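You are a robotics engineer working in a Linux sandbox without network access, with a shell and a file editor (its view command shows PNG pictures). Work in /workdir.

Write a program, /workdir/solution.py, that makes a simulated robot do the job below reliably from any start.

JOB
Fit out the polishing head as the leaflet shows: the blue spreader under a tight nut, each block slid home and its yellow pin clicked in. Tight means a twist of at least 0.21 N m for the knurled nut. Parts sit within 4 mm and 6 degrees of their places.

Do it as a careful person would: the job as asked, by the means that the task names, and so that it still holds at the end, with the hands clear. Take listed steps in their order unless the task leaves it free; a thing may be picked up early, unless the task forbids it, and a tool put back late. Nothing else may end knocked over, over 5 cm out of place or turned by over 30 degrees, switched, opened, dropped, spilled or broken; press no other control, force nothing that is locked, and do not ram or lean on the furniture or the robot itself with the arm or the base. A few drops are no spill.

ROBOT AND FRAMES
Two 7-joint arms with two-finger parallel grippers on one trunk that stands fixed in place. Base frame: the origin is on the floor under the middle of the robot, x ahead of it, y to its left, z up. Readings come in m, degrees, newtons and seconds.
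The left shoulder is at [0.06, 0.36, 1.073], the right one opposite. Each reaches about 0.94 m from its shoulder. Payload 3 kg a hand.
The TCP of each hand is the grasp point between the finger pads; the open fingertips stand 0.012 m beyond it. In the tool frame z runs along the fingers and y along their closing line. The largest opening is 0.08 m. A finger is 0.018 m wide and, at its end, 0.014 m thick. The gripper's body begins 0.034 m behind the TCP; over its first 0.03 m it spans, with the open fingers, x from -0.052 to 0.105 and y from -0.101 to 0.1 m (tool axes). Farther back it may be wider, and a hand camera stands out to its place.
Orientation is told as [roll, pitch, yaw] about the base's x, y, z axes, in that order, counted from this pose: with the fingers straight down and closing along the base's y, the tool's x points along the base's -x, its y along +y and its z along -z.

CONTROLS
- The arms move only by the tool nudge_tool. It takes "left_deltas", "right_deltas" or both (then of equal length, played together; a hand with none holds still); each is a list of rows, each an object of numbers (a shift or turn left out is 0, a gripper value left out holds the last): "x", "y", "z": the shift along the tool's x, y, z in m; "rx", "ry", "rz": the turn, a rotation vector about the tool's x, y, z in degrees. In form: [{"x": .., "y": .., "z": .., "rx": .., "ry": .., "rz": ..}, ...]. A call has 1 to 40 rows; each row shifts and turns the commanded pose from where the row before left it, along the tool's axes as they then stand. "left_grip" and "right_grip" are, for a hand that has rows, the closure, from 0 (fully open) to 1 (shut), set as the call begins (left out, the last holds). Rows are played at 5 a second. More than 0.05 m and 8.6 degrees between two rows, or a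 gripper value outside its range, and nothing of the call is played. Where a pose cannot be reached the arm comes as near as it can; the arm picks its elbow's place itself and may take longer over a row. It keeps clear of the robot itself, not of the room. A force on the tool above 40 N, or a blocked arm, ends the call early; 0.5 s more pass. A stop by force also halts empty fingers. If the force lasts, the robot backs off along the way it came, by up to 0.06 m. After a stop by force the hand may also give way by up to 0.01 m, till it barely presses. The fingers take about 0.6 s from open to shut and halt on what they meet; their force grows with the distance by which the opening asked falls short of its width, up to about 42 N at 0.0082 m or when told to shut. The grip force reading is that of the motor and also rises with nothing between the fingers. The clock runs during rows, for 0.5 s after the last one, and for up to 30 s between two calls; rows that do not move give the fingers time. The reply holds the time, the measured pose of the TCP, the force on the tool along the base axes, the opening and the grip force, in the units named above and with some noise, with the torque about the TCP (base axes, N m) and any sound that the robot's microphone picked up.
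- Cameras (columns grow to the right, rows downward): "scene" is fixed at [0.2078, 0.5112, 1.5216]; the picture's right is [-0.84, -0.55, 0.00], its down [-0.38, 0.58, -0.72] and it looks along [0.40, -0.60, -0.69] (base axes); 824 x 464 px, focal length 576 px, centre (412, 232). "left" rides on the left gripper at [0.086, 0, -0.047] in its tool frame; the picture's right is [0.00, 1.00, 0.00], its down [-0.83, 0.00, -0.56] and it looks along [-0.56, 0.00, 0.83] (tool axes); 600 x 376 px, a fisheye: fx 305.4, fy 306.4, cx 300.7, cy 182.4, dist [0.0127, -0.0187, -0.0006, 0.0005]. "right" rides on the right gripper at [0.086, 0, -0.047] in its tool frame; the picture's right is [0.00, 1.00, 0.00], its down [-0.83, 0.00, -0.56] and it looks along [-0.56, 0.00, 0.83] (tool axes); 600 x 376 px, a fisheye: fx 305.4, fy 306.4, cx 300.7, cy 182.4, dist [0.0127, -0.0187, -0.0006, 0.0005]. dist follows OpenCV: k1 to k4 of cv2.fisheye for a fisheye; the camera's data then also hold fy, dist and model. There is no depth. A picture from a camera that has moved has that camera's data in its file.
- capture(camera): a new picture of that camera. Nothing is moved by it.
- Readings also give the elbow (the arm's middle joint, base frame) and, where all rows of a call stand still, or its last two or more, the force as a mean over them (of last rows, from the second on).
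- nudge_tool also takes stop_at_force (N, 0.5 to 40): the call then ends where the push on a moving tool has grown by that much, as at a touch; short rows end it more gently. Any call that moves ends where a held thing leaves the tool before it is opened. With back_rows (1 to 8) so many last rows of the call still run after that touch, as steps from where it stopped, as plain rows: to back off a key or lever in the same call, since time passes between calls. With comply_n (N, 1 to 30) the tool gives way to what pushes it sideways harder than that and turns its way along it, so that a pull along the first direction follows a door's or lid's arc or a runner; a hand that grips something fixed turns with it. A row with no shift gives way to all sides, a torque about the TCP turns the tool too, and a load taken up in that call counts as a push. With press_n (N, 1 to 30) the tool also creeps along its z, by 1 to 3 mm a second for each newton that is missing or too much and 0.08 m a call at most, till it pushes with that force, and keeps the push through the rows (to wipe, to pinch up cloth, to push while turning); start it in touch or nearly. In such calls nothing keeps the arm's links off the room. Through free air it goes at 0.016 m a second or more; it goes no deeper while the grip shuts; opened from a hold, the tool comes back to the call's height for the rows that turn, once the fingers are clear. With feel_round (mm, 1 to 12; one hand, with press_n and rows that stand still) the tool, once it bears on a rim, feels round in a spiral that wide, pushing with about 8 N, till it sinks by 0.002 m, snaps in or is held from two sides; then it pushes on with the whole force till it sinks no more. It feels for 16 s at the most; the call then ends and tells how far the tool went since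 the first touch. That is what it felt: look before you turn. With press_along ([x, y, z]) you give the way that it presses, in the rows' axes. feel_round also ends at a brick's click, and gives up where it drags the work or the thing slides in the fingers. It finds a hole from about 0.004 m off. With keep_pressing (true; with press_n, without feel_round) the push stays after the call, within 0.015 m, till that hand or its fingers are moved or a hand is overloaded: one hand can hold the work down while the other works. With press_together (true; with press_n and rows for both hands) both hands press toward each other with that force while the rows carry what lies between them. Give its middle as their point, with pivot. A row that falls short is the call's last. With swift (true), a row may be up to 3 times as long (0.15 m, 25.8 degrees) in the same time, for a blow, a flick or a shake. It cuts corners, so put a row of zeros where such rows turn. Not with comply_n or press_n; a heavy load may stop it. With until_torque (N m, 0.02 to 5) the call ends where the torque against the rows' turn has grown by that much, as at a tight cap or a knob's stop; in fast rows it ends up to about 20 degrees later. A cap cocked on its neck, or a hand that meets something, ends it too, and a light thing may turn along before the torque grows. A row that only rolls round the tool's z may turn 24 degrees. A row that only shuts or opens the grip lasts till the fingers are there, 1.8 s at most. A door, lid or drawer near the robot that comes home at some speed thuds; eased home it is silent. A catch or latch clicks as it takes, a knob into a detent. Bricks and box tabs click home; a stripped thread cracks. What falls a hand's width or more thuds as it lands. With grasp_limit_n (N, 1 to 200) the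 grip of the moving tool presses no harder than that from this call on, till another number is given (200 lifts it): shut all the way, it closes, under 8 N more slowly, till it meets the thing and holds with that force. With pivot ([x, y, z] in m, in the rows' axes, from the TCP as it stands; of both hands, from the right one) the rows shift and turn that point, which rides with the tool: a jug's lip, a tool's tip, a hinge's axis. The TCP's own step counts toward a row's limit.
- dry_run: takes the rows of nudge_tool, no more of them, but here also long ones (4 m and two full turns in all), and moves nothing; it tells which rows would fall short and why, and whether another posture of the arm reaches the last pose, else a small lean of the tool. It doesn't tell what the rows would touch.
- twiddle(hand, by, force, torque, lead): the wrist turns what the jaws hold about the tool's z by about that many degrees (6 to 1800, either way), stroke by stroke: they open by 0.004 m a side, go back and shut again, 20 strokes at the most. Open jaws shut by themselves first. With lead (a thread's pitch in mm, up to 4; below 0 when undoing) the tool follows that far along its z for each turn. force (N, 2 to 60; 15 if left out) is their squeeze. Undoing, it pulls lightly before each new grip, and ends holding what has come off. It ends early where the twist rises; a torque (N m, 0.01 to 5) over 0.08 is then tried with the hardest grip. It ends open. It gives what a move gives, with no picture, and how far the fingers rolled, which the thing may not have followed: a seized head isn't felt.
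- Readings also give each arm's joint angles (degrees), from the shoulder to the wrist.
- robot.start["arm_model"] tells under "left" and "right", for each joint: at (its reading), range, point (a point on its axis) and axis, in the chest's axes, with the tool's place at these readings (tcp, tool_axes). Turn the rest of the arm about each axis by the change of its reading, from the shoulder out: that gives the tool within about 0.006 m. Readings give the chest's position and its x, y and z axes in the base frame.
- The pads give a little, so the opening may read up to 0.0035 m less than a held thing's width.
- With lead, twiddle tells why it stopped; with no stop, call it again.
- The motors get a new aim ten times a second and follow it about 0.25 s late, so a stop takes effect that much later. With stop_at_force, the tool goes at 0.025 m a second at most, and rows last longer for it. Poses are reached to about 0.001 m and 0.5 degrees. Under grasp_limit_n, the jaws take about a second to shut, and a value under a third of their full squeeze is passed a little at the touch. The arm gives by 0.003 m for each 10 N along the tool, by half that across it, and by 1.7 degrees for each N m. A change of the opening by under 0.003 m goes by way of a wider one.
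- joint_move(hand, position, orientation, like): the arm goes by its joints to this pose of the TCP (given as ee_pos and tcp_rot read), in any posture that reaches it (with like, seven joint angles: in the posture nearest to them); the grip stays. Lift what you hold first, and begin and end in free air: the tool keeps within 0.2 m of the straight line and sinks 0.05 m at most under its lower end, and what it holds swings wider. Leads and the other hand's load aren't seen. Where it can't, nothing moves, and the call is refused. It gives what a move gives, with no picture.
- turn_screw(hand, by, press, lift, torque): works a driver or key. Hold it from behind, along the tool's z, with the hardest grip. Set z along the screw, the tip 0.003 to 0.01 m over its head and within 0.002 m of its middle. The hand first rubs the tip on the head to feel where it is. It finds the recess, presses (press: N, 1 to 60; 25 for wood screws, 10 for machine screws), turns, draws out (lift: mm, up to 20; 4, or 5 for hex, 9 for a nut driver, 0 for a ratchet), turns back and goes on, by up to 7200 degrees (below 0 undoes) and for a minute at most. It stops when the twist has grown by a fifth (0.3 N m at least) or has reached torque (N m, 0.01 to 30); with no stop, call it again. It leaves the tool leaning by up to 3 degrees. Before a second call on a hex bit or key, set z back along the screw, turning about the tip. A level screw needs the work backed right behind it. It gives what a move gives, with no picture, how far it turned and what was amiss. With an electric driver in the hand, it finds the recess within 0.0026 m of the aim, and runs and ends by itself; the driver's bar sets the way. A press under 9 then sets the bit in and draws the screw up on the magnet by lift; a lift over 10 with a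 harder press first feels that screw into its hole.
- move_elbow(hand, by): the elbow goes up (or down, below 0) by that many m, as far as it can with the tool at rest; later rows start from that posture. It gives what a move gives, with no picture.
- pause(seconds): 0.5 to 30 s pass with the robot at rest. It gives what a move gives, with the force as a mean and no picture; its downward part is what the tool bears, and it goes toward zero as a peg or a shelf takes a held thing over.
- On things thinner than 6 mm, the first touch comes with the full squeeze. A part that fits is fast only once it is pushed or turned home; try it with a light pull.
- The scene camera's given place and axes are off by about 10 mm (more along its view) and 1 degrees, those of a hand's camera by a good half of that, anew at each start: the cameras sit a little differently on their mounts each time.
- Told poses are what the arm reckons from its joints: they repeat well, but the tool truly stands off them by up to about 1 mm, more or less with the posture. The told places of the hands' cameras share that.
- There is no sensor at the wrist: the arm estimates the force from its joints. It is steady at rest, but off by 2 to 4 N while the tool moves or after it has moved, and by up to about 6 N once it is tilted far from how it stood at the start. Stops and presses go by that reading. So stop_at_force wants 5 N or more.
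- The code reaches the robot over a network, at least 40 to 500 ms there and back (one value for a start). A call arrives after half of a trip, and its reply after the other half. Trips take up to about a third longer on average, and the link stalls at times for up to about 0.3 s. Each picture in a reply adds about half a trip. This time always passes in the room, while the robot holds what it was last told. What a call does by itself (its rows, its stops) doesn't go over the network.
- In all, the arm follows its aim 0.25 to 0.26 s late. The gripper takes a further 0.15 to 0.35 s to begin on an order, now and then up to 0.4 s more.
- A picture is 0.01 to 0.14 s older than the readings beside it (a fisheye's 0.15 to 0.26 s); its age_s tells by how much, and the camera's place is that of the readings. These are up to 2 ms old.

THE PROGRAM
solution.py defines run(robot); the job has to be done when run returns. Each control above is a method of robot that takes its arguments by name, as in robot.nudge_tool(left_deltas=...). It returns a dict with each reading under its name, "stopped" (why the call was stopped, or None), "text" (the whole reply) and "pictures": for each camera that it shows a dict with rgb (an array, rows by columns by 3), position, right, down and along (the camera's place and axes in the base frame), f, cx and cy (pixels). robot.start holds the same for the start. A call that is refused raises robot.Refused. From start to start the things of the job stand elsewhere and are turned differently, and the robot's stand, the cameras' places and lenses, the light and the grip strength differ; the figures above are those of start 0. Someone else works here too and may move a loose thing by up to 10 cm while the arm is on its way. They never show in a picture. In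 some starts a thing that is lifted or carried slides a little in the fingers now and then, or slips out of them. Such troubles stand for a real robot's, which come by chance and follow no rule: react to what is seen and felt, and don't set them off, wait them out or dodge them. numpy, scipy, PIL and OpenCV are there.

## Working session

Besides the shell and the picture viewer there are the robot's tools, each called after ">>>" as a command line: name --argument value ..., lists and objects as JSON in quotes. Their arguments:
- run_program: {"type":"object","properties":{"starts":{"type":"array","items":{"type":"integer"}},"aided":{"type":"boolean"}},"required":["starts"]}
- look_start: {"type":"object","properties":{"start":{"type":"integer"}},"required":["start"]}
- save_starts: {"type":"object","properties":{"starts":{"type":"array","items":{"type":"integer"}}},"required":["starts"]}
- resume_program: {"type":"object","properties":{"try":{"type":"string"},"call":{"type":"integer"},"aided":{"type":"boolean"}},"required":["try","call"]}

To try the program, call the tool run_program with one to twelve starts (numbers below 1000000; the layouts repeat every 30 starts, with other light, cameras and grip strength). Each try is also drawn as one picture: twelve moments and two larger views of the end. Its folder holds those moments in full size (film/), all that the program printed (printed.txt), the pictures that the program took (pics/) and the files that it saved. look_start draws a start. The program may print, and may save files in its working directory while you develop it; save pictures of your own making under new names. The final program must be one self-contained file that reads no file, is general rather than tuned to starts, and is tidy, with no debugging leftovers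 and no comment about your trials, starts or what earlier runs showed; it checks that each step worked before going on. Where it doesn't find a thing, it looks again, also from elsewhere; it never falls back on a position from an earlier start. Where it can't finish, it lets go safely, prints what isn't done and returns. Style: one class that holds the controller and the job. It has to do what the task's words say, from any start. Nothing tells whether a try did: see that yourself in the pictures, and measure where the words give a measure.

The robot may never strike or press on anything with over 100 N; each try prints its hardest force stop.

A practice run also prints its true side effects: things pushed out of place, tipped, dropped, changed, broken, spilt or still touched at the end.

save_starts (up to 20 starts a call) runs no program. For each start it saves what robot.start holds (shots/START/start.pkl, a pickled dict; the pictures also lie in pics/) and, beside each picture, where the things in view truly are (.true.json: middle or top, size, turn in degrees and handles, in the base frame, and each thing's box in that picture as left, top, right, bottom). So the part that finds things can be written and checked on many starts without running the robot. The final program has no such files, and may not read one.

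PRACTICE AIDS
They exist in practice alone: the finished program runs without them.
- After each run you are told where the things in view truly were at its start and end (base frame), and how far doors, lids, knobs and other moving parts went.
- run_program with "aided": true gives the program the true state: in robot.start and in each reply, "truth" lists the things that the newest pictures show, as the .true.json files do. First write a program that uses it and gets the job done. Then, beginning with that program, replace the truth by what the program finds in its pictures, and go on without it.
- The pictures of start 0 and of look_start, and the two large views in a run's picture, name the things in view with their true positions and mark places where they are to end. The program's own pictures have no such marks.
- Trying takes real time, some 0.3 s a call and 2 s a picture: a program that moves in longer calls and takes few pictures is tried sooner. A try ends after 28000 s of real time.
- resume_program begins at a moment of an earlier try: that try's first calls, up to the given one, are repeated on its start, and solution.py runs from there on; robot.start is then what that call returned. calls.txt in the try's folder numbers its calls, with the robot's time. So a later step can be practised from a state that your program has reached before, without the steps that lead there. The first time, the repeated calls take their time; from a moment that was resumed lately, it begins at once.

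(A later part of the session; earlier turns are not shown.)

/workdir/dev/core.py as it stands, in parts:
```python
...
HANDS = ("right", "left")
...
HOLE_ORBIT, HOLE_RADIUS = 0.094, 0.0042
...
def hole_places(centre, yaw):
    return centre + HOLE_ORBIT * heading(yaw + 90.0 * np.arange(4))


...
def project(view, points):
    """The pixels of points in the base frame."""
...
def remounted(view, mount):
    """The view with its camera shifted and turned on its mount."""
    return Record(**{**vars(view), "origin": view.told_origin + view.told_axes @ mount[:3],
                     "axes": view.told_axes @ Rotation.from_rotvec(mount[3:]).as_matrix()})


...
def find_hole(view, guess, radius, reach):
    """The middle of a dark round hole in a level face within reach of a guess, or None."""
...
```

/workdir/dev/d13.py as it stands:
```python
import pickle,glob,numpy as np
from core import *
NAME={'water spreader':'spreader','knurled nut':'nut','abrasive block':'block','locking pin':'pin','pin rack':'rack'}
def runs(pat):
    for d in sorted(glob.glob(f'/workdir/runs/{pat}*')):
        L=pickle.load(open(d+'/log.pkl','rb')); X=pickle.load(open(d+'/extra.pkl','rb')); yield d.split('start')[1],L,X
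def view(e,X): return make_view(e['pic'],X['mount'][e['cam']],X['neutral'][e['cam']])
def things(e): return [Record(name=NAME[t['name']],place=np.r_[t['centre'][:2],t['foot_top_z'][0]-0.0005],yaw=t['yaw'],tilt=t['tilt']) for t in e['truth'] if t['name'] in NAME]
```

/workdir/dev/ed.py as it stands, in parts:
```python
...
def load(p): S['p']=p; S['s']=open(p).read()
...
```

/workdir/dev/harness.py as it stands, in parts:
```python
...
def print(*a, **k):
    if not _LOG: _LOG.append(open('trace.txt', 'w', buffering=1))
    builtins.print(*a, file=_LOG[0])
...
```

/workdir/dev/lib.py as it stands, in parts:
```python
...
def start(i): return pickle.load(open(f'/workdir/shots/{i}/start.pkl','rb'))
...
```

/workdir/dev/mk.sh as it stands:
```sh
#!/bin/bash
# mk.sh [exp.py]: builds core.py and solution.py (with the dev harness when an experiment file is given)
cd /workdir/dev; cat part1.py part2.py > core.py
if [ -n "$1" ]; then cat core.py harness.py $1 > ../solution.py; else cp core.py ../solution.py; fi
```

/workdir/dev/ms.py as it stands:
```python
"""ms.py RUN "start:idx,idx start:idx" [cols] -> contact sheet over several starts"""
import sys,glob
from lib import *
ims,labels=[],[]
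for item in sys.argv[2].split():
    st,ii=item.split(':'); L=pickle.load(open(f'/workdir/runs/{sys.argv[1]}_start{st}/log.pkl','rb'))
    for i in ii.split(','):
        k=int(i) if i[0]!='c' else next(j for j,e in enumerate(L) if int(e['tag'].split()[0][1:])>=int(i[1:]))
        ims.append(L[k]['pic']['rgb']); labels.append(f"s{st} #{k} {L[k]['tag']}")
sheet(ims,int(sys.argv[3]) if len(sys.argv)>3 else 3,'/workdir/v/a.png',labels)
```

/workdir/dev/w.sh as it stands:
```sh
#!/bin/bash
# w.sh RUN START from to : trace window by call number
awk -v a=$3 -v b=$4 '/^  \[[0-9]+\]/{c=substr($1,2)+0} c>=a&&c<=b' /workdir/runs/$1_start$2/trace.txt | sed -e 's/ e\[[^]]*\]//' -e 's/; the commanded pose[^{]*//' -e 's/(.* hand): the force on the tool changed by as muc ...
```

```bash
cd /workdir/dev; ./mk.sh exp2.py; cat lib.py | head -60; ./w.sh 013 18 0 32 200; python3 - <<'E'
import pickle
X=pickle.load(open('/workdir/runs/013_start18/extra.pkl','rb')); print(X)
print(pickle.load(open('heads.pkl','rb'))[18])
E
```

```text
import numpy as np, cv2, pickle, json
from PIL import Image, ImageDraw
def cam_R(p): 
    R=np.array([p['right'],p['down'],p['along']],float).T
    u,s,vt=np.linalg.svd(R); return u@vt
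def project(p,X):
    X=np.asarray(X,float)
    q=(X-np.asarray(p['position']))@cam_R(p)
    if p.get('model')=='fisheye':
        r=np.hypot(q[...,0],q[...,1])+1e-12
        th=np.arctan2(r,q[...,2]); k=p['dist']; t2=th*th
        td=th*(1+t2*(k[0]+t2*(k[1]+t2*(k[2]+t2*k[3]))))
        return np.stack([p['cx']+p['f']*td*q[...,0]/r,p['cy']+p['fy']*td*q[...,1]/r],-1)
    return np.stack([p['cx']+p['f']*q[...,0]/q[...,2],p['cy']+p['f']*q[...,1]/q[...,2]],-1)
def ray(p,uv):
    uv=np.asarray(uv,float)
    if p.get('model')=='fisheye':
        x=(uv[...,0]-p['cx'])/p['f']; y=(uv[...,1]-p['cy'])/p['fy']
        td=np.hypot(x,y)+1e-12; th=td.copy(); k=p['dist']
        for _ in range(10):
            t2=th*th; th=td/(1+t2*(k[0]+t2*(k[1]+t2*(k[2]+t2*k[3]))))
        q=np.stack([np.sin(th)*x/td,np.sin(th)*y/td,np.cos(th)],-1)
    else:
        q=np.stack([(uv[...,0]-p['cx'])/p['f'],(uv[...,1]-p['cy'])/p['f'],np.ones(uv.shape[:-1])],-1)
        q/=np.linalg.norm(q,axis=-1,keepdims=True)
    return q@cam_R(p).T
def hit(p,uv,z):
    d=ray(p,uv); o=np.asarray(p['position'])
    return o+d*((z-o[2])/d[...,2:3])
def top(p,c,half,z,res=0.001,interp=cv2.INTER_CUBIC):
    n=int(round(2*half/res))
    g=(np.arange(n)-(n-1)/2)*res
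    X=np.stack(np.broadcast_arrays(c[0]-g[:,None],c[1]-g[None,:],z),-1)
    uv=project(p,X).astype(np.float32)
    return cv2.remap(p['rgb'],uv[...,0],uv[...,1],interp)
def start(i): return pickle.load(open(f'/workdir/shots/{i}/start.pkl','rb'))
def truth(i):
    T={}
    for c in ['scene','left','right']:
        for t in json.load(open(f'/workdir/shots/{i}/pics/000_{c}.true.json'))['things']:
            T[(t['name'],tuple(t['centre']))]=t
    return list(T.values())
def sheet(ims,cols,path,labels=None):
    h=max(m.shape[0] for m in ims); w=max(m.shape[1] for m in ims)
    rows=(len(ims)+cols-1)//cols
    o=Image.new('RGB',(w*cols,h*rows))
    for j,m in enumerate(ims):
        m=Image.fromarray(m).convert('RGB')
        if labels is not None: ImageDraw.Draw(m).text((3,3),str(labels[j]),fill='red',font_size=16)
        o.paste(m,((j%cols)*w,(j//cols)*h))
    o.save(path)
from scipy.spatial.transform import Rotation as Rot
def corr(p,c):
    q=dict(p); R=cam_R(p); q['position']=p['position']+R@c[:3]
    R=R@Rot.from_rotvec(c[3:6]).as_matrix()
    q['right'],q['down'],q['along']=R.T
    return q
def plane(p,o,eu,ev,hu,hv,res,grid=0.005,gain=1.0):
    """picture on plane through o; columns along eu, rows along -ev"""
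    u=np.arange(hu[0],hu[1]+1e-9,res); v=np.arange(hv[1],hv[0]-1e-9,-res)
> find_head
  [1] l {13} t3.5 [0.3599 0.6202 1.0533] [-0.2 0.1 41.1] F[-0.8 -0.2 -1.4] Tz-0.1 w0.08 q[-23 -26 -17 147 -9 59 7]  
  [2] r {7} t5.5 [0.5003 -0.1501 1.0396] [0.1 15.1 -0.2] F[0.7 1.1 0.5] Tz0.0 w0.08 q[14 0 9 122 6 73 21]  
  [3] pic#0 right
> calibrate right
  [4] r {7 grip: 0.0} t7.8 [0.6653 -0.0936 0.9434] [-0.1 25.2 24.0] F[0.8 2.6 1.6] Tz0.06 w0.08 q[18 46 9 67 -6 93 3]  
  [5] pic#1 right
  [6] r {13 grip: 0.0} t11.2 [0.6906 -0.0638 0.8816] [0.1 0.0 -45.7] F[1.9 -0.3 0.1] Tz0.03 w0.08 q[28 38 -3 92 3 50 69]  
  [7] pic#2 right
  [8] r {13 grip: 0.0} t14.7 [0.7023 -0.0719 0.8553] [-0.2 0.0 34.0] F[1.4 1.4 -0.5] Tz-0.04 w0.08 q[15 42 11 89 -10 49 -4]  
  [9] pic#3 right
  [10] r {13 grip: 0.0} t18.2 [0.6912 -0.0651 0.8812] [-0.2 9.9 114.0] F[2.9 0.9 0.0] Tz-0.03 w0.08 q[10 41 20 90 -28 55 -70]  
  [11] pic#4 right
  [12] r {13 grip: 0.0} t21.8 [0.6887 -0.0765 0.8807] [0.1 8.0 -165.7] F[2.2 2.7 -0.4] Tz-0.08 w0.08 q[-8 41 37 99 -37 43 -148]  
  [13] pic#5 right
> calibrate left
  [14] r {31} t29.7 [0.3905 -0.3593 1.0534] [0.1 0.0 -0.1] F[1.1 1.2 -1.2] Tz-0.12 w0.08 q[-26 -43 25 157 18 64 -16]  
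  [15] l {19 grip: 0.0} t34.3 [0.6003 -0.0107 0.942] [0.0 24.9 -34.5] F[0.7 0.2 -1.2] Tz-0.14 w0.08 q[24 45 16 70 -10 92 5]  
  [16] pic#6 left
  [17] l {13 grip: 0.0} t37.9 [0.6848 -0.0744 0.8804] [0.2 0.2 35.9] F[-0.2 2.0 -0.5] Tz-0.16 w0.08 q[33 52 2 68 -2 61 72]  
  [18] pic#7 left
  [19] l {13 grip: 0.0} t41.3 [0.6913 -0.073 0.8536] [0.0 -0.1 -44.3] F[-0.6 0.8 0.7] Tz0.16 w0.08 q[25 56 15 66 -14 60 -4]  
  [20] pic#8 left
  [21] l {13 grip: 0.0} t44.8 [0.6796 -0.079 0.8802] [0.1 10.3 -124.5] F[-1.4 0.3 -2.7] Tz-0.14 w0.08 q[23 54 22 67 -31 65 -73]  
  [22] pic#9 left
  [23] l {13 grip: 0.0} t48.4 [0.688 -0.0714 0.8803] [0.0 8.1 155.5] F[0.2 1.6 -1.8] Tz-0.12 w0.08 q[7 55 39 77 -41 54 -150]  
  [24] pic#10 left
> pick <spreader@[0.5857 0.1244 0.7188] y-18 left lean0 hold(0.0 0.0015) w0.046 cost23 yaws -18>-44 seat [ 0.6957 -0.075   0.7678] final=True>
  [25] l {33 grip: 0.275} t56.6 [0.5857 0.1248 0.7827] [0.1 0.1 -18.4] F[-0.6 2.8 -0.4] Tz0.01 w0.058 q[16 33 8 120 -10 28 12]  
  [26] pic#11 left
    measure spreader [0.5859 0.1242 0.7188] y-18.6 s0.89
  [27] l {2} t57.9 [0.5854 0.1242 0.7675] [0.1 0.1 -18.4] F[-0.9 1.2 1.0] Tz-0.08 w0.058 q[16 35 7 119 -10 26 13]  
  [28] l {8 stop_at_force: 7.0} t60.1 [0.5865 0.1241 0.7342] [0.1 0.1 -18.4] F[-0.5 2.6 1.2] Tz-0.1 w0.058 q[17 40 6 118 -11 23 13]  
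  [29] pic#12 left
    measure spreader [0.5853 0.1242 0.7196] y-18.6 s0.92
  [30] l {2} t61.4 [0.585 0.1244 0.7331] [0.1 0.1 -18.4] F[0.8 2.0 0.4] Tz-0.04 w0.058 q[17 40 6 118 -11 23 13]  
  [31] l {2 grip: 1.0} t63.3 [0.5846 0.1242 0.733] [-0.1 -0.2 -18.8] F[1.1 0.3 0.7] Tz0.06 w0.0452 q[17 40 6 118 -11 22 13]  
  [32] pic#13 left
< slip = [ 0.0009 -0.0011  0.0047]
{'head': array([ 0.69565052, -0.0749639 ,  0.762835  ]), 'slot_yaw': np.float64(46.364758653793004), 'mount': {'scene': array([0., 0., 0., 0., 0., 0.]), 'right': array([-0.00664722, -0.00353539, -0.00352546, -0.00218991,  0.01913563,
       -0.01408729]), 'left': array([-0.00202487,  0.00069285,  0.01367727, -0.00943657, -0.0016992 ,
        0.00527656])}, 'neutral': {'right': array([ 0.03118515, -0.03643394,  4.6394234 ], dtype=float32), 'left': array([ 0.01386857, -0.06205845,  4.6908565 ], dtype=float32)}, 'head_for': {'right': array([ 0.69565052, -0.0749639 ,  0.762835  ]), 'left': array([ 0.69464443, -0.07525132,  0.76296545])}}
(0.695, -0.075, 0.72)
```

```bash
cd /workdir/dev; python3 ms.py 013 "18:0,1,2,3,4,5,6,7,8" 3
```

```text
(no output)
```

View /workdir/v/a.png

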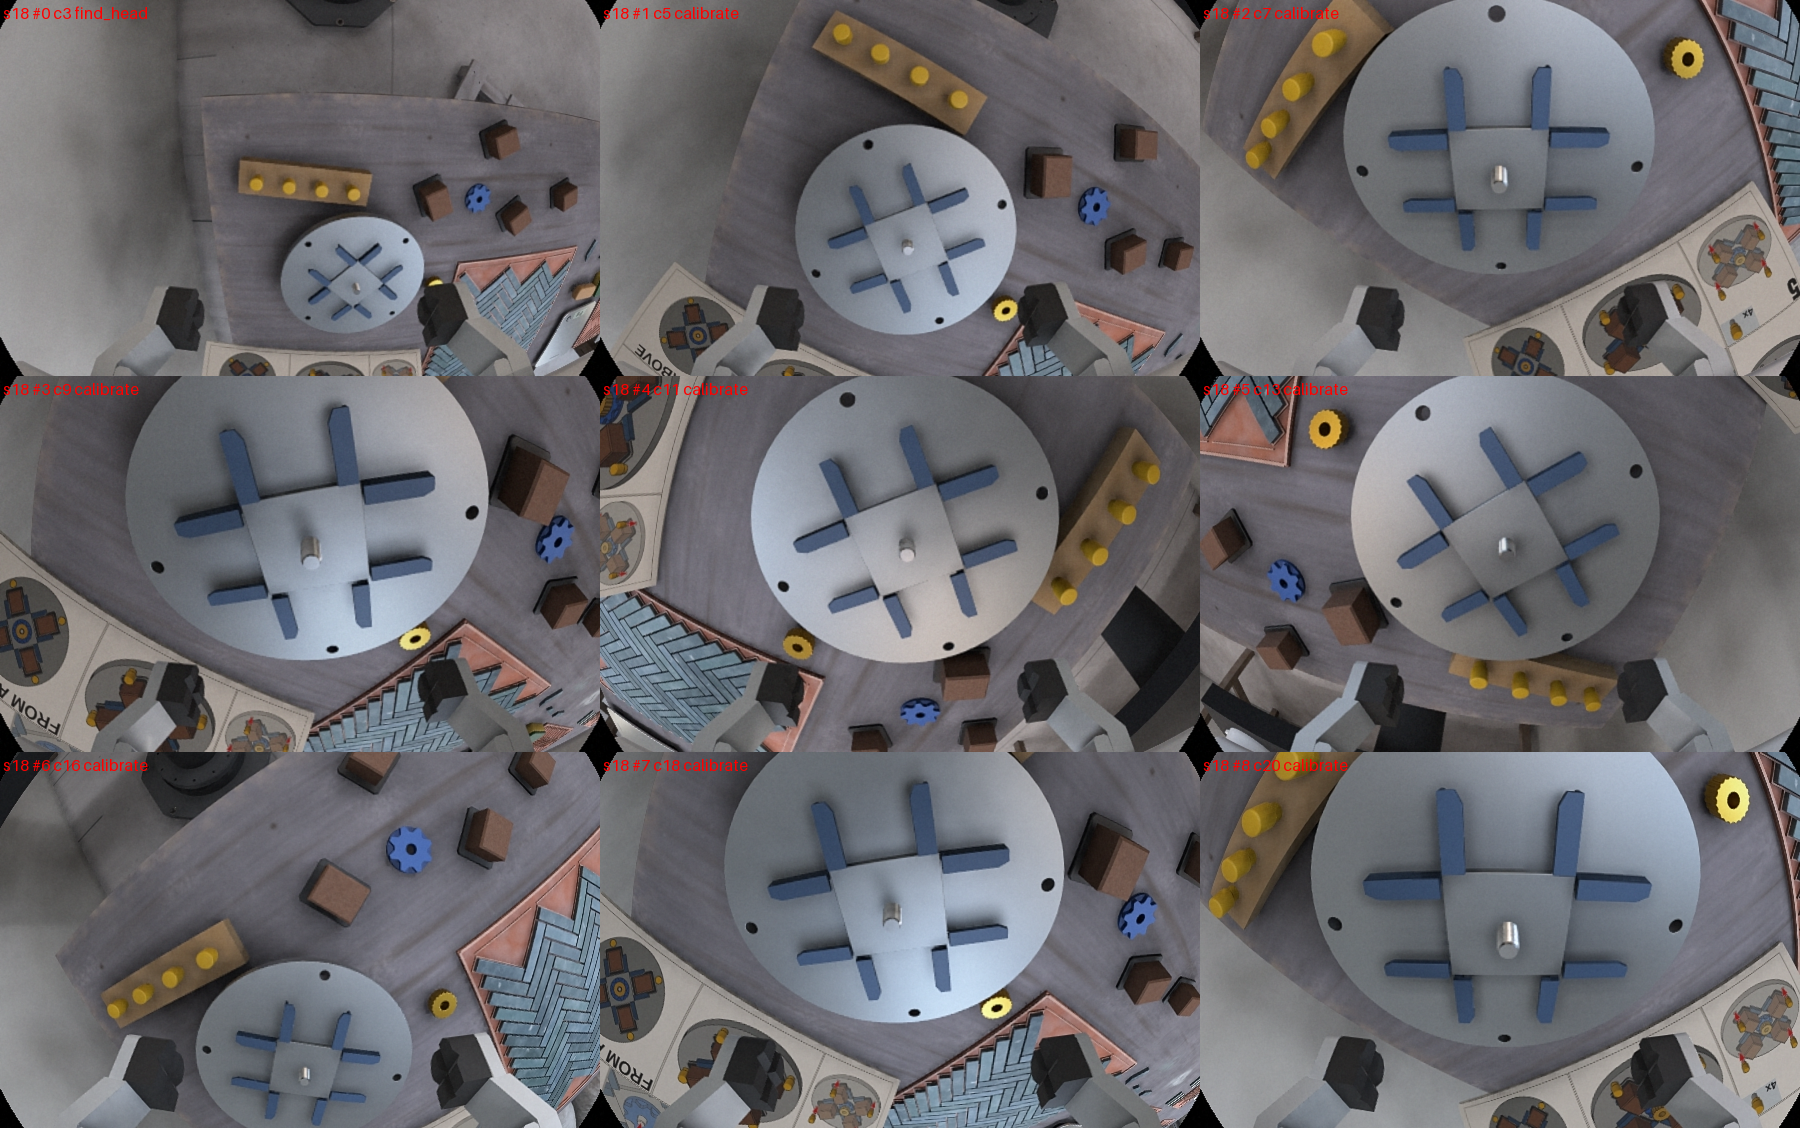

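```bash
cd /workdir/dev; cat > t25.py <<'E'
from d13 import *
H=pickle.load(open('heads.pkl','rb'))
def cal(views,head,yaw,zs=0.001,verbose=False):
    fit=np.r_[head,yaw,np.zeros(6)]; start=fit.copy()
    spread=np.array([0.02,0.02,zs,5.0,*[0.005]*3,*[0.012]*3])
    def misfit(x):
        holes=hole_places(x[:3],x[3])
        return np.concatenate([*[project(remounted(v,x[4:]),holes[k])-p for v,k,p in marks],0.3*(x-start)/spread])
    for reach in (0.02,0.004,0.004):
        marks=[]
        for v in views:
            v=remounted(v,fit[4:])
            for k,g in enumerate(hole_places(fit[:3],fit[3])):
                h=find_hole(v,g,HOLE_RADIUS,reach)
                if h is not None: marks.append((v,k,project(v,h)))
        r=least_squares(misfit,fit,loss='cauchy' if reach<0.01 else 'soft_l1',x_scale=spread); fit=r.x
    res=np.hypot(*r.fun[:2*len(marks)].reshape(-1,2).T)
    cov=np.linalg.inv(r.jac.T@r.jac)*0.3**2
    return fit,res,np.sqrt(np.diag(cov))
if __name__=='__main__':
  for st,L,X in runs('013'):
    for hand in HANDS:
        V=[view(e,X) for e in L if e['cam']==hand and 'calibrate' in e['tag']]
        h=np.array(H[int(st)%30])+[0,0,0.044]
        fit,res,sd=cal(V,h,45.)
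        print(st,hand[0],len(res),'rms %.2f max %.2f'%(np.sqrt((res**2).mean()),res.max()),'dhead',np.round((fit[:3]-h)*1e3,1),'yaw %.2f +-%.2f'%(fit[3],sd[3]),'mount',np.round(fit[4:]*1e3,1))
E
python3 t25.py
```

```text
0 r 19 rms 0.17 max 0.33 dhead [ -0.3   0.7 -20.4] yaw 44.88 +-0.10 mount [ -1.   -2.6  -2.2  -5.6 -11.9   0.3]
0 l 17 rms 0.36 max 0.61 dhead [ -0.5   1.5 -20.2] yaw 45.21 +-0.10 mount [-6.2 -0.4  1.7 -6.  10.9 -6.4]/workdir/dev/t25.py:26: RuntimeWarning: Mean of empty slice.
  print(st,hand[0],len(res),'rms %.2f max %.2f'%(np.sqrt((res**2).mean()),res.max()),'dhead',np.round((fit[:3]-h)*1e3,1),'yaw %.2f +-%.2f'%(fit[3],sd[3]),'mount',np.round(fit[4:]*1e3,1))
numpy/_core/_methods.py:144: RuntimeWarning: invalid value encountered in scalar divide
  ret = ret.dtype.type(ret / rcount)
Traceback (most recent call last):
  File "/workdir/dev/t25.py", line 26, in <module>
    print(st,hand[0],len(res),'rms %.2f max %.2f'%(np.sqrt((res**2).mean()),res.max()),'dhead',np.round((fit[:3]-h)*1e3,1),'yaw %.2f +-%.2f'%(fit[3],sd[3]),'mount',np.round(fit[4:]*1e3,1))
                                                                            ~~~~~~~^^
ValueError: zero-size array to reduction operation maximum which has no identity
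```

```bash
cd /workdir/dev; sed -i 's/h=np.array(H\[int(st)%30\])+\[0,0,0.044\]/h=np.r_[H[int(st)%30][:2],0.764]/' t25.py; python3 t25.py
```

```text
0 r 19 rms 0.17 max 0.33 dhead [-0.3  0.7 -0.4] yaw 44.88 +-0.10 mount [ -1.   -2.6  -2.2  -5.7 -11.9   0.3]
0 l 17 rms 0.36 max 0.62 dhead [-0.5  1.5 -0.3] yaw 45.21 +-0.10 mount [-6.2 -0.4  1.8 -6.  10.9 -6.4]
12 r 19 rms 0.76 max 2.05 dhead [-0.5 -0.9  0.1] yaw 45.10 +-0.08 mount [ -1.7  -6.9  -6.7 -13.9   5.2   2.8]
12 l 19 rms 0.37 max 0.75 dhead [ 0.  -0.5  0.4] yaw 45.06 +-0.08 mount [-2.7 -1.6 -5.4 -0.2  8.3 -7.6]
13 r 19 rms 0.33 max 0.71 dhead [-0.3  0.4 -1.1] yaw 45.15 +-0.08 mount [ -3.3   2.1 -12.5  -2.2   6.4  -9.9]
13 l 18 rms 0.54 max 1.03 dhead [-0.9  0.2 -0.6] yaw 44.96 +-0.08 mount [-4.2  4.7  2.  -1.8  8.6  0.1]
14 r 18 rms 0.39 max 0.82 dhead [ 0.3  0.5 -0.2] yaw 44.99 +-0.13 mount [ 5.6 -1.5  0.8 -3.6 -3.2  2. ]
14 l 18 rms 0.38 max 0.60 dhead [-0.5  0.2  1.1] yaw 44.79 +-0.08 mount [-2.3  7.5 -7.6 11.8  0.6  5.7]
15 r 18 rms 0.27 max 0.62 dhead [-0.5 -0.3 -1.5] yaw 45.29 +-0.26 mount [-8.4 -1.8 -0.9 -3.7 -6.4  7.2]
15 l 16 rms 0.31 max 0.46 dhead [ 0.3 -1.9 -0.8] yaw 45.05 +-0.33 mount [ -5.2   4.6   2.5  -5.7   4.  -13.7]
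18 r 19 rms 0.64 max 1.42 dhead [ 0.7  0.  -1.2] yaw 46.36 +-0.12 mount [ -6.6  -3.5  -3.5  -2.2  19.1 -14.1]
18 l 15 rms 0.33 max 0.67 dhead [-0.4 -0.3  0.3] yaw 44.92 +-0.10 mount [-1.9  1.7 12.5 -7.3 -2.2  5.3]
2 r 17 rms 0.27 max 0.47 dhead [ 0.1 -1.2 -0.6] yaw 44.94 +-0.10 mount [ 0.3  2.7  3.7 -4.8  1.5  1.6]
2 l 19 rms 0.26 max 0.43 dhead [ 0.9 -0.6  0.1] yaw 44.93 +-0.08 mount [ 3.6 -1.5 -1.5  2.8  0.1 -0.7]
24 r 18 rms 0.37 max 0.66 dhead [ 1.1  0.2 -1.2] yaw 44.80 +-0.13 mount [-2.3  1.6  3.3 11.6 -0.2 10. ]
24 l 18 rms 0.24 max 0.43 dhead [ 0.   1.3 -0.3] yaw 44.79 +-0.07 mount [ 4.1  2.7 -0.8  1.9  6.4 11.2]
3 r 18 rms 0.33 max 0.56 dhead [-0.1  0.9 -0.3] yaw 44.85 +-0.08 mount [ 1.9  6.7 -0.1 -6.6 -0.7 -6.3]
3 l 13 rms 0.31 max 0.45 dhead [-1.3 -0.1 -0.1] yaw 45.01 +-0.14 mount [-1.5  5.8 -2.   2.3 -3.4  2.6]
6 r 18 rms 0.23 max 0.44 dhead [ 0.6 -0.1  0. ] yaw 45.10 +-0.16 mount [ 6.9 -0.1 -6.5 -5.  -3.7 -9.3]
6 l 18 rms 0.16 max 0.25 dhead [ 1.   0.3 -0.1] yaw 44.86 +-0.08 mount [ 10.5   8.2 -11.4  -3.7   1.5  -4.3]
7 r 18 rms 0.53 max 0.84 dhead [-0.3  1.1 -0.7] yaw 44.94 +-0.12 mount [ 1.  -0.6 -3.4  2.2 16.3  1.1]
7 l 16 rms 0.87 max 1.83 dhead [-1.4 -0.6  0.5] yaw 44.80 +-0.13 mount [ 4.8 -5.9 -9.6  7.3  3.3  1. ]
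8 r 18 rms 0.20 max 0.33 dhead [-0.4 -0.6  0.3] yaw 45.00 +-0.14 mount [ 1.5  3.6 -2.1 -6.3 -2.5 -7.1]
8 l 17 rms 0.26 max 0.61 dhead [ 0.1 -1.   0.7] yaw 44.89 +-0.07 mount [-3.  -1.9  8.8  1.   1.4  8. ]
```

```bash
cd /workdir/dev; cat > t26.py <<'E'
from d13 import *
import re
for st,L,X in runs('013'):
    tr=open(f'/workdir/runs/013_start{st}/trace.txt').read()
    T=[(int(a),int(n),float(t)) for a,n,t in re.findall(r'\[(\d+)\] nudge \w \{deltas: (\d+)[^}]*\} t([\d.]+)',tr)]
    gap=[round(b[2]-a[2]-0.2*b[1]-0.5,2) for a,b in zip(T,T[1:]) if b[0]-a[0]==1][:40]
    print(st,{h:[e['pic'].get('age_s') for e in L if e['cam']==h][:6] for h in HANDS},'trip',np.percentile(gap,20), list(L[0]['state'].keys()) if st=='0' else '')
E
python3 t26.py
```

```text
0 {'right': [0.2, 0.227, 0.206, 0.215, 0.201, 0.216], 'left': [0.244, 0.247, 0.256, 0.245, 0.227]} trip 0.3 ['stopped', 'taken']
12 {'right': [0.206, 0.213, 0.191, 0.208, 0.203, 0.204], 'left': [0.183, 0.17, 0.178, 0.186, 0.19, 0.163]} trip 0.0 
13 {'right': [0.204, 0.184, 0.208, 0.196, 0.194, 0.178], 'left': [0.211, 0.225, 0.213, 0.221, 0.205, 0.214]} trip 0.0 
14 {'right': [0.195, 0.203, 0.19, 0.188, 0.189, 0.22], 'left': [0.219, 0.207, 0.231, 0.212, 0.226, 0.238]} trip 0.1 
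15 {'right': [0.209, 0.215, 0.212, 0.21, 0.214, 0.215], 'left': [0.197, 0.185, 0.192, 0.176, 0.204, 0.19]} trip 0.1 
18 {'right': [0.215, 0.236, 0.232, 0.245, 0.225, 0.234], 'left': [0.221, 0.237, 0.21, 0.23, 0.219, 0.206]} trip 0.1 
2 {'right': [0.181, 0.187, 0.173, 0.165, 0.177, 0.196], 'left': [0.199, 0.204, 0.173, 0.196, 0.205, 0.205]} trip 0.1 
24 {'right': [0.186, 0.199, 0.185, 0.214, 0.207, 0.196], 'left': [0.192, 0.168, 0.164, 0.166, 0.192, 0.183]} trip 0.1 
3 {'right': [0.211, 0.216, 0.236, 0.209, 0.212, 0.221], 'left': [0.178, 0.174, 0.19, 0.19, 0.199, 0.197]} trip 0.1 
6 {'right': [0.199, 0.195, 0.2, 0.192, 0.17, 0.202], 'left': [0.229, 0.245, 0.223, 0.225, 0.223, 0.235]} trip 0.3 
7 {'right': [0.2, 0.194, 0.205, 0.199, 0.203, 0.184], 'left': [0.223, 0.22, 0.241, 0.248, 0.249, 0.22]} trip 0.0 
8 {'right': [0.207, 0.191, 0.202, 0.2, 0.204, 0.195], 'left': [0.173, 0.167, 0.198, 0.199, 0.183, 0.175]} trip 0.2 
```

```bash
cd /workdir/dev; cat t20.py; python3 t20.py 013 | head -70; grep -h "left the tool" -B6 /workdir/runs/013_start{3,18}/trace.txt | sed -e 's/ q\[[^]]*\]//' -e 's/ e\[[^]]*\]//' | cut -c1-230
```

```text
import pickle,glob,sys,numpy as np
from core import *
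def toolpose(p):
    u,_,vt=np.linalg.svd(np.array([p['right'],p['down'],p['along']],float).T); C=u@vt
    M=np.array([[0,1,0],[-0.829,0,-0.559],[-0.559,0,0.829]]).T
    T=C@np.linalg.inv(M); return np.array(p['position'])-T@[0.086,0,-0.047],T
for d in sorted(glob.glob(f'/workdir/runs/{sys.argv[1]}_*')):
    L=pickle.load(open(d+'/log.pkl','rb')); out=[]
    for i,e in enumerate(L):
        if e['tag'].endswith('lifted'):
            seq=[]
            for j in (i-1,i,i+1):
                if j>=len(L) or (j>i and not L[j]['tag'].endswith('bring')): continue
                t,T=toolpose(L[j]['pic'])
                c=[x for x in L[j]['truth'] if np.linalg.norm(np.array(x['centre'])-t)<0.04 and 'rack' not in x['name']]
                if not c: seq.append(None); continue
                x=min(c,key=lambda x:np.linalg.norm(np.array(x['centre'])-t))
                seq.append((x['name'],(np.array(x['centre'])-t)@T*1000,x['tilt'],j))
            if seq[0] is None: continue
            s=''
            for q in seq[1:]:
                if q is None: s+=' gone'
                else:
                    dd=q[1]-seq[0][1]
                    if np.abs(dd).max()>1.9 or q[2]>2: s+=f' #{q[3]} {np.round(dd,1)} t{q[2]}'
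            out.append(seq[0][0].split()[1][0]+s+('' if len(seq)==3 else ' (no bring)'))
    print(d.split('/')[-1],' | '.join(out))
013_start0 s #15 [ 0.5 -0.2  6.4] t0
013_start12 s | n | b #27 [-2.4 -1.2 -0.1] t1 | b | b | b | p | p #57 [-1.1 -2.7  0.1] t0 | p
013_start13 s | n #20 [ 0.8  0.7 10. ] t0 #21 [ 0.2  0.7 10.3] t1 | n | b | b | b | b #53 [ 2.  -0.   0.1] t1 | p | p | p
013_start14 s | n | b | b | b | b | p | p | p | p
013_start15 n | b
013_start18 s | n | b (no bring) | b #34 [-0.6  2.7 -0.9] t0 | b (no bring) | b #47 [ 1.4  2.8 -0.4] t1 | b | b | p #65 [-3.6  1.5 -1. ] t1 | p #71 [-1.4  3.   0.4] t0 | p #77 [-2.9 -0.8  1. ] t1 | p
013_start2 n | b | b | b
013_start24 n | b | b | b | b | p | p | p
013_start3 s | n | b (no bring) | b | b | b | b | p | p #71 [-0.6  2.1 -0.3] t0 | p | p
013_start6 s | n | b | b | b | b | p | p | p | p
013_start7 s | n | b | b | b #44 [-2.7 -1.6 -0.1] t0 | b #50 [ 2.3 -0.  -0.6] t0 | p #56 [-0.3  2.5  0.3] t0 | p | p | p
013_start8 s | n | b | b | b | b | p | p | p #66 [ 2.   0.6 -0. ] t0 | p
  [108] pic#25 right
< slip = [-7.0000e-04 -3.0000e-04  1.8625e+00]
  [109] nudge r {deltas: 7} t207.5 [0.6208, 0.0738, 0.7735] [0.0, 15.0, 57.9] F[0.9, -0.4, -0.5] Tz-0.1 w0.0338  
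< pick = True
  [110] pic#26 right
> fit_block <block@[0.6192 0.0737 0.7197] y58 right lean15 hold(0.0, 0.017) w0.034 cost36 yaws 58>225 seat [ 0.8353 -0.1839  0.7637] final=True>
  [111] nudge r {deltas: 28} t210.2 [0.6798, 0.017, 0.8493] [0.2, 15.2, 98.5] F[0.6, 0.3, 2.4] Tz0.11 w0.0 STOP:stopped in row 10 (right hand): the held thing left the tool; the commanded pose is now the measured one {'heard': 'th
! bring: RuntimeError('the right arm was stopped: stopped in row 10 (right hand): the held thing left the tool; the commanded pose is now the measured one')
! fit_block: RuntimeError('the right arm was stopped: stopped in row 10 (right hand): the held thing left the tool; the commanded pose is now the measured one')
Trouble: the right arm was stopped: stopped in row 10 (right hand): the held thing left the tool; the commanded pose is now the measured one
--
  [109] pic#25 right
< slip = [ 9.0000e-04 -1.0000e-04  1.4572e+00]
  [110] nudge r {deltas: 7} t205.1 [0.5798, 0.0402, 0.7711] [0.0, 5.1, 26.9] F[1.3, 0.7, -2.6] Tz-0.06 w0.0336  
< pick = True
  [111] pic#26 right
> fit_block <block@[0.5805 0.0394 0.7188] y24 right lean5 hold(0.0, 0.017) w0.034 cost13 yaws 24>226 seat [ 0.735  -0.0337  0.7628] final=True>
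  [112] nudge r {deltas: 34} t207.2 [0.5967, 0.0364, 0.8485] [-0.1, 5.0, 45.6] F[0.7, 1.0, 0.4] Tz-0.02 w0.0 STOP:stopped in row 7 (right hand): the held thing left the tool; the commanded pose is now the measured one 
! bring: RuntimeError('the right arm was stopped: stopped in row 7 (right hand): the held thing left the tool; the commanded pose is now the measured one')
! fit_block: RuntimeError('the right arm was stopped: stopped in row 7 (right hand): the held thing left the tool; the commanded pose is now the measured one')
Trouble: the right arm was stopped: stopped in row 7 (right hand): the held thing left the tool; the commanded pose is now the measured one
--
  [154] pic#38 right
< slip = [2.000e-04 6.000e-04 5.287e-01]
  [155] nudge r {deltas: 7} t277.2 [0.4922, 0.1428, 0.7706] [0.0, 0.0, 116.7] F[0.9, -0.3, -1.2] Tz-0.12 w0.0336  
< pick = True
  [156] pic#39 right
> fit_block <block@[0.4895 0.1392 0.7188] y115 right lean0 hold(0.0, 0.017) w0.034 cost4 yaws 115>136 seat [ 0.7369 -0.1143  0.7628] final=True>
  [157] nudge r {deltas: 16} t280.4 [0.6944, -0.068, 0.8487] [-0.2, -0.3, 131.0] F[1.7, -0.1, -0.3] Tz0.07 w0.0 STOP:stopped in row 13 (right hand): the held thing left the tool; the commanded pose is now the measured one {'heard'
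! bring: RuntimeError('the right arm was stopped: stopped in row 13 (right hand): the held thing left the tool; the commanded pose is now the measured one')
! fit_block: RuntimeError('the right arm was stopped: stopped in row 13 (right hand): the held thing left the tool; the commanded pose is now the measured one')
Trouble: the right arm was stopped: stopped in row 13 (right hand): the held thing left the tool; the commanded pose is now the measured one
```

```bash
cd /workdir/dev; grep -n "nudge" /workdir/runs/013_start15/trace.txt | sed -e 's/ F\[[^]]*\] Tz[^ ]*//' -e 's/deltas: //' -e 's/nudge //' -e 's/, / /g' | awk 'NR<=14 || /[{](1[5-9]|[2-4][0-9])[ }]/ || /STOP/' | cut -c1-190 | head -60; python3 - <<'E'
import pickle,numpy as np
H=pickle.load(open('heads.pkl','rb'))
print({k:tuple(np.round(v[:2],3)) for k,v in H.items()} if isinstance(H,dict) else H)
s=pickle.load(open('/workdir/shots/0/start.pkl','rb'))
print(s['arm_model']['right']['range'], s['arm_model']['left']['range'])
E
```

```text
2:  [1] l {13} t3.5 [0.3601 0.6204 1.0529] [0.0 0.1 40.9] w0.08 q[-20 -27 -20 147 -10 59 8] e[-0.02 0.36 1.39]  
3:  [2] r {7} t5.5 [0.4997 -0.15 1.0405] [-0.2 15.2 0.0] w0.08 q[13 0 11 122 6 73 21] e[0.13 -0.33 1.39]  
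6:  [4] r {7 grip: 0.0} t7.9 [0.4738 -0.0446 0.944] [0.0 24.8 37.2] w0.08 q[21 19 18 111 -5 76 4] e[0.22 -0.27 1.35]  
8:  [6] r {13 grip: 0.0} t11.4 [0.4334 -0.0632 0.882] [0.1 0.2 -32.4] w0.08 q[26 7 12 142 -3 31 73] e[0.16 -0.29 1.38]  
10:  [8] r {13 grip: 0.0} t15.0 [0.4487 -0.0697 0.8555] [0.1 0.1 46.5] w0.08 q[17 13 19 140 -9 28 -4] e[0.19 -0.29 1.36]  
12:  [10] r {13 grip: 0.0} t18.6 [0.4375 -0.0653 0.8803] [-0.1 10.1 126.6] w0.08 q[13 9 26 140 -25 34 -66] e[0.17 -0.3 1.37]  
14:  [12] r {13 grip: 0.0} t22.2 [0.4377 -0.0785 0.8807] [-0.2 7.8 -153.4] w0.08 q[-2 7 37 148 -15 20 -159] e[0.16 -0.31 1.38]  
17:  [14] r {31} t30.1 [0.3894 -0.3593 1.0526] [0.0 0.0 -0.2] w0.08 q[-33 -45 31 157 23 66 -20] e[-0.06 -0.23 1.35]  
18:  [15] l {19 grip: 0.0} t34.5 [0.468 -0.1019 0.9416] [0.3 25.2 -48.5] w0.08 q[33 37 20 84 -11 86 7] e[0.26 0.2 1.28]  
20:  [17] l {13 grip: 0.0} t38.1 [0.4371 -0.0716 0.8802] [-0.2 -0.1 21.8] w0.08 q[40 20 9 123 -5 37 74] e[0.19 0.23 1.34]  
22:  [19] l {13 grip: 0.0} t41.6 [0.4486 -0.0819 0.8536] [-0.2 0.1 -58.4] w0.08 q[27 27 21 119 -16 37 1] e[0.23 0.24 1.32]  
24:  [21] l {13 grip: 0.0} t45.2 [0.4366 -0.0847 0.8801] [0.2 10.0 -138.6] w0.08 q[21 25 32 118 -34 45 -63] e[0.23 0.25 1.33]  
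26:  [23] l {13 grip: 0.0} t48.8 [0.4394 -0.0722 0.8799] [0.1 8.1 141.4] w0.08 q[1 28 47 126 -40 33 -142] e[0.25 0.3 1.33]  
29:  [25] l {21 grip: 0.275} t54.7 [0.5351 0.027 0.7835] [0.0 10.0 -124.8] w0.058 q[16 36 20 117 -39 35 -59] e[0.29 0.26 1.28]  
37:  [29] l {20 grip: 0.0} t63.8 [0.3527 0.1793 0.9599] [-0.1 20.0 -31.5] w0.08 q[12 -15 20 149 5 65 -4] e[0.05 0.33 1.4]  
41:  [33] l {19} t71.1 [0.3604 0.62 1.0535] [-0.1 -0.1 41.0] w0.08 q[-28 -26 -12 147 -6 58 5] e[-0.01 0.34 1.39]  
51:  [43] l {19} t90.8 [0.3594 0.6213 1.0511] [-0.3 0.0 40.8] w0.08 q[-60 -26 18 147 10 58 -8] e[0.05 0.29 1.39]  
55:  [47] l {20 grip: 0.0} t102.6 [0.5338 0.0464 0.8225] [-0.3 20.1 -33.7] w0.08 q[-5 44 43 104 -31 66 19] e[0.33 0.33 1.26]  
66:  [55] l {19} t115.0 [0.3587 0.6198 1.0543] [0.2 -0.1 40.8] w0.08 q[-66 -28 24 147 13 59 -10] e[0.06 0.27 1.39]  
76:  [65] l {19} t134.9 [0.3601 0.6201 1.0514] [-0.4 0.0 41.0] w0.08 q[-64 -27 22 147 12 59 -10] e[0.06 0.28 1.39]  
80:  [69] l {20 grip: 0.0} t146.8 [0.532 0.0455 0.8222] [-0.2 20.1 -33.7] w0.08 q[-6 45 45 104 -32 67 21] e[0.33 0.33 1.25]  
83:  [71] l {20} t151.8 [0.3597 0.6203 1.0525] [-0.1 0.2 40.9] w0.08 q[-67 -28 25 147 13 59 -11] e[0.06 0.27 1.39]  
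84:  [72] r {21 grip: 0.475} t157.7 [0.3568 0.2834 0.7838] [-0.1 -0.2 60.0] w0.042 q[47 53 22 85 -25 46 19] e[0.24 -0.12 1.2]  
101:  [84] r {17} t173.3 [0.4439 -0.0762 0.817] [0.3 0.2 30.1] w0.0294 q[18 18 17 141 -13 22 16] e[0.22 -0.28 1.35]  
108:  [88] r {7 stop_at_force: 6.0} t177.3 [0.4449 -0.0752 0.8001] [-0.1 -0.1 30.6] w0.0294 q[19 21 15 140 -16 20 17] e[0.23 -0.28 1.34] STOP:stopped in row 5 (right hand): the force on the 
122:  [102] r {13 until_torque: 0.2} t207.6 [0.4454 -0.0752 0.796] [0.1 -0.1 76.8] w0.0288 q[11 23 22 140 -24 21 -23] e[0.24 -0.29 1.34] STOP:stopped in row 8 (right hand): the torque grew b
126:  [106] r {20 until_torque: 0.35} t216.3 [0.4452 -0.0751 0.7957] [0.2 -0.1 1.2] w0.0294 q[28 21 8 140 -8 19 41] e[0.22 -0.26 1.34]  
134:  [114] r {13 until_torque: 0.2} t235.3 [0.445 -0.0751 0.7944] [0.0 -0.1 35.1] w0.0288 q[21 22 13 140 -14 19 12] e[0.23 -0.27 1.34] STOP:stopped in row 10 (right hand): the torque grew b
138:  [118] r {20 until_torque: 0.35} t243.9 [0.4452 -0.075 0.7946] [0.1 0.2 1.5] w0.029 q[29 21 7 140 -7 19 40] e[0.22 -0.26 1.34]  
146:  [126] r {12 until_torque: 0.2} t262.7 [0.4458 -0.0752 0.7924] [-0.1 -0.1 -9.4] w0.0296 q[32 21 4 140 -5 18 49] e[0.22 -0.25 1.34] STOP:stopped in row 12 (right hand): the torque grew b
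150:  [130] r {20 until_torque: 0.35} t272.3 [0.4454 -0.0751 0.7925] [0.0 0.0 1.6] w0.0288 q[30 21 6 140 -7 19 40] e[0.22 -0.26 1.34]  
154:  [134] r {12 until_torque: 0.2} t279.4 [0.4455 -0.0754 0.792] [0.0 0.0 135.9] w0.0296 q[1 26 31 138 -35 23 -75] e[0.26 -0.32 1.33] STOP:stopped in row 4 (right hand): the torque grew by
158:  [138] r {20 until_torque: 0.35} t286.8 [0.4452 -0.0751 0.7919] [0.0 -0.3 47.3] w0.0288 q[20 22 14 140 -16 19 1] e[0.23 -0.28 1.34] STOP:stopped in row 7 (right hand): the torque grew b
170:  [147] l {19} t304.1 [0.3585 0.6198 1.0539] [0.1 0.0 40.9] w0.08 q[-72 -29 29 147 16 60 -13] e[0.07 0.26 1.38]  
180:  [157] l {19} t324.0 [0.3615 0.6206 1.0525] [-0.1 0.3 40.7] w0.08 q[-64 -27 22 147 12 59 -9] e[0.06 0.28 1.39]  
184:  [161] l {20 grip: 0.0} t335.9 [0.5331 0.0463 0.8212] [0.3 20.1 -33.6] w0.08 q[-6 46 45 104 -33 67 21] e[0.33 0.33 1.25]  
187:  [163] l {20} t340.8 [0.36 0.6205 1.0517] [0.1 0.1 41.0] w0.08 q[-68 -28 26 147 14 59 -11] e[0.06 0.27 1.39]  
188:  [164] r {21 grip: 0.425} t345.7 [0.3275 0.198 0.7968] [0.0 0.2 68.7] w0.0456 q[39 40 26 110 -28 37 14] e[0.24 -0.17 1.27]  
203:  [174] r {28} t361.4 [0.5136 -0.0047 0.8146] [0.0 0.1 -134.7] w0.0338 q[-13 45 52 118 -52 44 -154] e[0.33 -0.36 1.26]  
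211:  [179] r {7 stop_at_force: 6.0} t366.8 [0.5134 -0.0075 0.7919] [-0.1 0.1 -134.7] w0.0338 q[-12 47 49 117 -55 42 -153] e[0.34 -0.35 1.25] STOP:stopped in row 6 (right hand): the force on
214:  [182] r {17 stop_at_force: 14.0} t373.3 [0.486 -0.0348 0.7923] [-0.1 0.4 -135.0] w0.0338 q[-16 43 50 125 -56 38 -151] e[0.32 -0.37 1.27] STOP:stopped in row 16 (right hand): the force 
221:  [186] r {38} t382.6 [0.4218 -0.2481 0.9842] [-0.1 0.4 76.5] w0.0399 q[-118 31 134 155 -29 52 -37] e[0.06 -0.49 1.37] STOP:stopped in row 27 (right hand): the arm was blocked; the comma
225:  [187] r {13} t384.4 [0.4207 -0.2505 0.9852] [-0.1 0.7 75.1] w0.0399 q[-121 30 137 155 -26 52 -38] e[0.05 -0.48 1.38] STOP:stopped in row 2 (right hand): the arm was blocked (forearm on
230:  [188] r {13} t385.6 [0.4162 -0.2651 0.9937] [-0.2 0.6 64.6] w0.0399 q[-125 33 139 156 -27 54 -29] e[0.04 -0.49 1.37] STOP:stopped in row 4 (right hand): the arm was blocked; the comman
234:  [189] r {13} t387.4 [0.4146 -0.2688 0.9942] [-0.2 0.9 62.4] w0.0399 q[-129 32 143 156 -24 53 -29] e[0.03 -0.48 1.38] STOP:stopped in row 2 (right hand): the arm was blocked (forearm on
239:  [190] r {13} t388.5 [0.4132 -0.2747 0.9984] [-0.3 0.9 57.8] w0.0399 q[-128 34 141 156 -26 55 -24] e[0.03 -0.49 1.37] STOP:stopped in row 3 (right hand): the arm was blocked (forearm on
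243:  [191] r {13} t390.4 [0.4125 -0.2778 0.9992] [-0.3 1.1 56.1] w0.0399 q[-132 32 145 156 -24 54 -24] e[0.02 -0.48 1.38] STOP:stopped in row 2 (right hand): the arm was blocked; the comman
248:  [192] r {13} t391.5 [0.4107 -0.2822 1.0032] [-0.3 1.0 51.9] w0.0399 q[-131 34 143 156 -25 56 -20] e[0.02 -0.49 1.37] STOP:stopped in row 3 (right hand): the arm was blocked (forearm on
252:  [193] r {13} t393.5 [0.4094 -0.2853 1.0013] [-0.4 1.6 51.0] w0.0399 q[-133 34 145 157 -24 56 -20] e[0.01 -0.48 1.37] STOP:stopped in row 2 (right hand): the arm was blocked (forearm on
257:  [194] r {13} t395.4 [0.4091 -0.2894 1.0033] [-0.4 1.8 48.5] w0.0399 q[-135 33 146 157 -23 56 -18] e[0.01 -0.47 1.38] STOP:stopped in row 2 (right hand): the arm was blocked (forearm on
261:  [195] r {13} t397.4 [0.4079 -0.2953 1.0074] [0.1 1.7 44.6] w0.0399 q[-136 34 146 156 -23 57 -16] e[0.01 -0.48 1.37] STOP:stopped in row 3 (right hand): the arm was blocked (forearm on 
266:  [196] r {7} t399.2 [0.4057 -0.3033 1.0118] [0.0 1.7 39.5] w0.0399 q[-139 35 148 157 -22 58 -13] e[-0.01 -0.47 1.37] STOP:stopped in row 3 (right hand): the arm was blocked (forearm on 
270:  [197] r {7} t400.4 [0.4038 -0.3113 1.0186] [-0.1 1.5 33.3] w0.0399 q[-138 37 147 156 -23 60 -6] e[-0.01 -0.48 1.37] STOP:stopped in row 3 (right hand): the arm was blocked (forearm on 
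275:  [198] r {7} t402.1 [0.4029 -0.3144 1.0192] [-0.2 1.7 31.8] w0.0399 q[-142 36 150 157 -21 59 -7] e[-0.02 -0.47 1.37] STOP:stopped in row 2 (right hand): the arm was blocked; the command
279:  [199] r {7} t403.2 [0.4019 -0.3206 1.0245] [-0.2 1.3 27.3] w0.0399 q[-141 38 148 157 -23 60 -2] e[-0.02 -0.48 1.36] STOP:stopped in row 3 (right hand): the arm was blocked (forearm on 
284:  [200] r {7} t405.0 [0.4006 -0.3217 1.0241] [-0.4 1.6 26.3] w0.0399 q[-144 37 151 157 -21 60 -3] e[-0.03 -0.47 1.37] STOP:stopped in row 2 (right hand): the arm was blocked (forearm on 
{0: (np.float64(0.745), np.float64(-0.175)), 1: (np.float64(0.795), np.float64(-0.125)), 2: (np.float64(0.695), np.float64(-0.025)), 3: (np.float64(0.795), np.float64(-0.225)), 4: (np.float64(0.795), np.float64(-0.075)), 5: (np.float64(0.795), np.float64(-0.075)), 6: (np.float64(0.695), np.float64(-0.175)), 7: (np.float64(0.745), np.float64(-0.225)), 8: (np.float64(0.695), np.float64(-0.125)), 9: (np.float64(0.795), np.float64(-0.125)), 10: (np.float64(0.645), np.float64(-0.075)), 11: (np.float64(0.795), np.float64(-0.175)), 12: (np.float64(0.745), np.float64(-0.025)), 13: (np.float64(0.795), np.float64(-0.025)), 14: (np.float64(0.695), np.float64(-0.125)), 15: (np.float64(0.445), np.float64(-0.075)), 16: (np.float64(0.795), np.float64(-0.225)), 17: (np.float64(0.595), np.float64(-0.025)), 18: (np.float64(0.695), np.float64(-0.075)), 19: (np.float64(0.795), np.float64(-0.125)), 20: (np.float64(0.795), np.float64(-0.025)), 21: (np.float64(0.795), np.float64(-0.125)), 22: (np.float64(0.645), np.float64(-0.075)), 23: (np.float64(0.795), np.float64(-0.075)), 24: (np.float64(0.695), np.float64(-0.125)), 25: (np.float64(0.795), np.float64(-0.125)), 26: (np.float64(0.795), np.float64(-0.125)), 27: (np.float64(0.795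), np.float64(-0.125)), 28: (np.float64(0.695), np.float64(-0.125)), 29: (np.float64(0.795), np.float64(-0.025))}
[[-164.0, 164.0], [-99.0, 99.0], [-164.0, 164.0], [6.0, 174.0], [-164.0, 164.0], [-33.0, 179.0], [-209.0, 119.0]] [[-164.0, 164.0], [-99.0, 99.0], [-164.0, 164.0], [6.0, 174.0], [-164.0, 164.0], [-33.0, 179.0], [-209.0, 119.0]]
```

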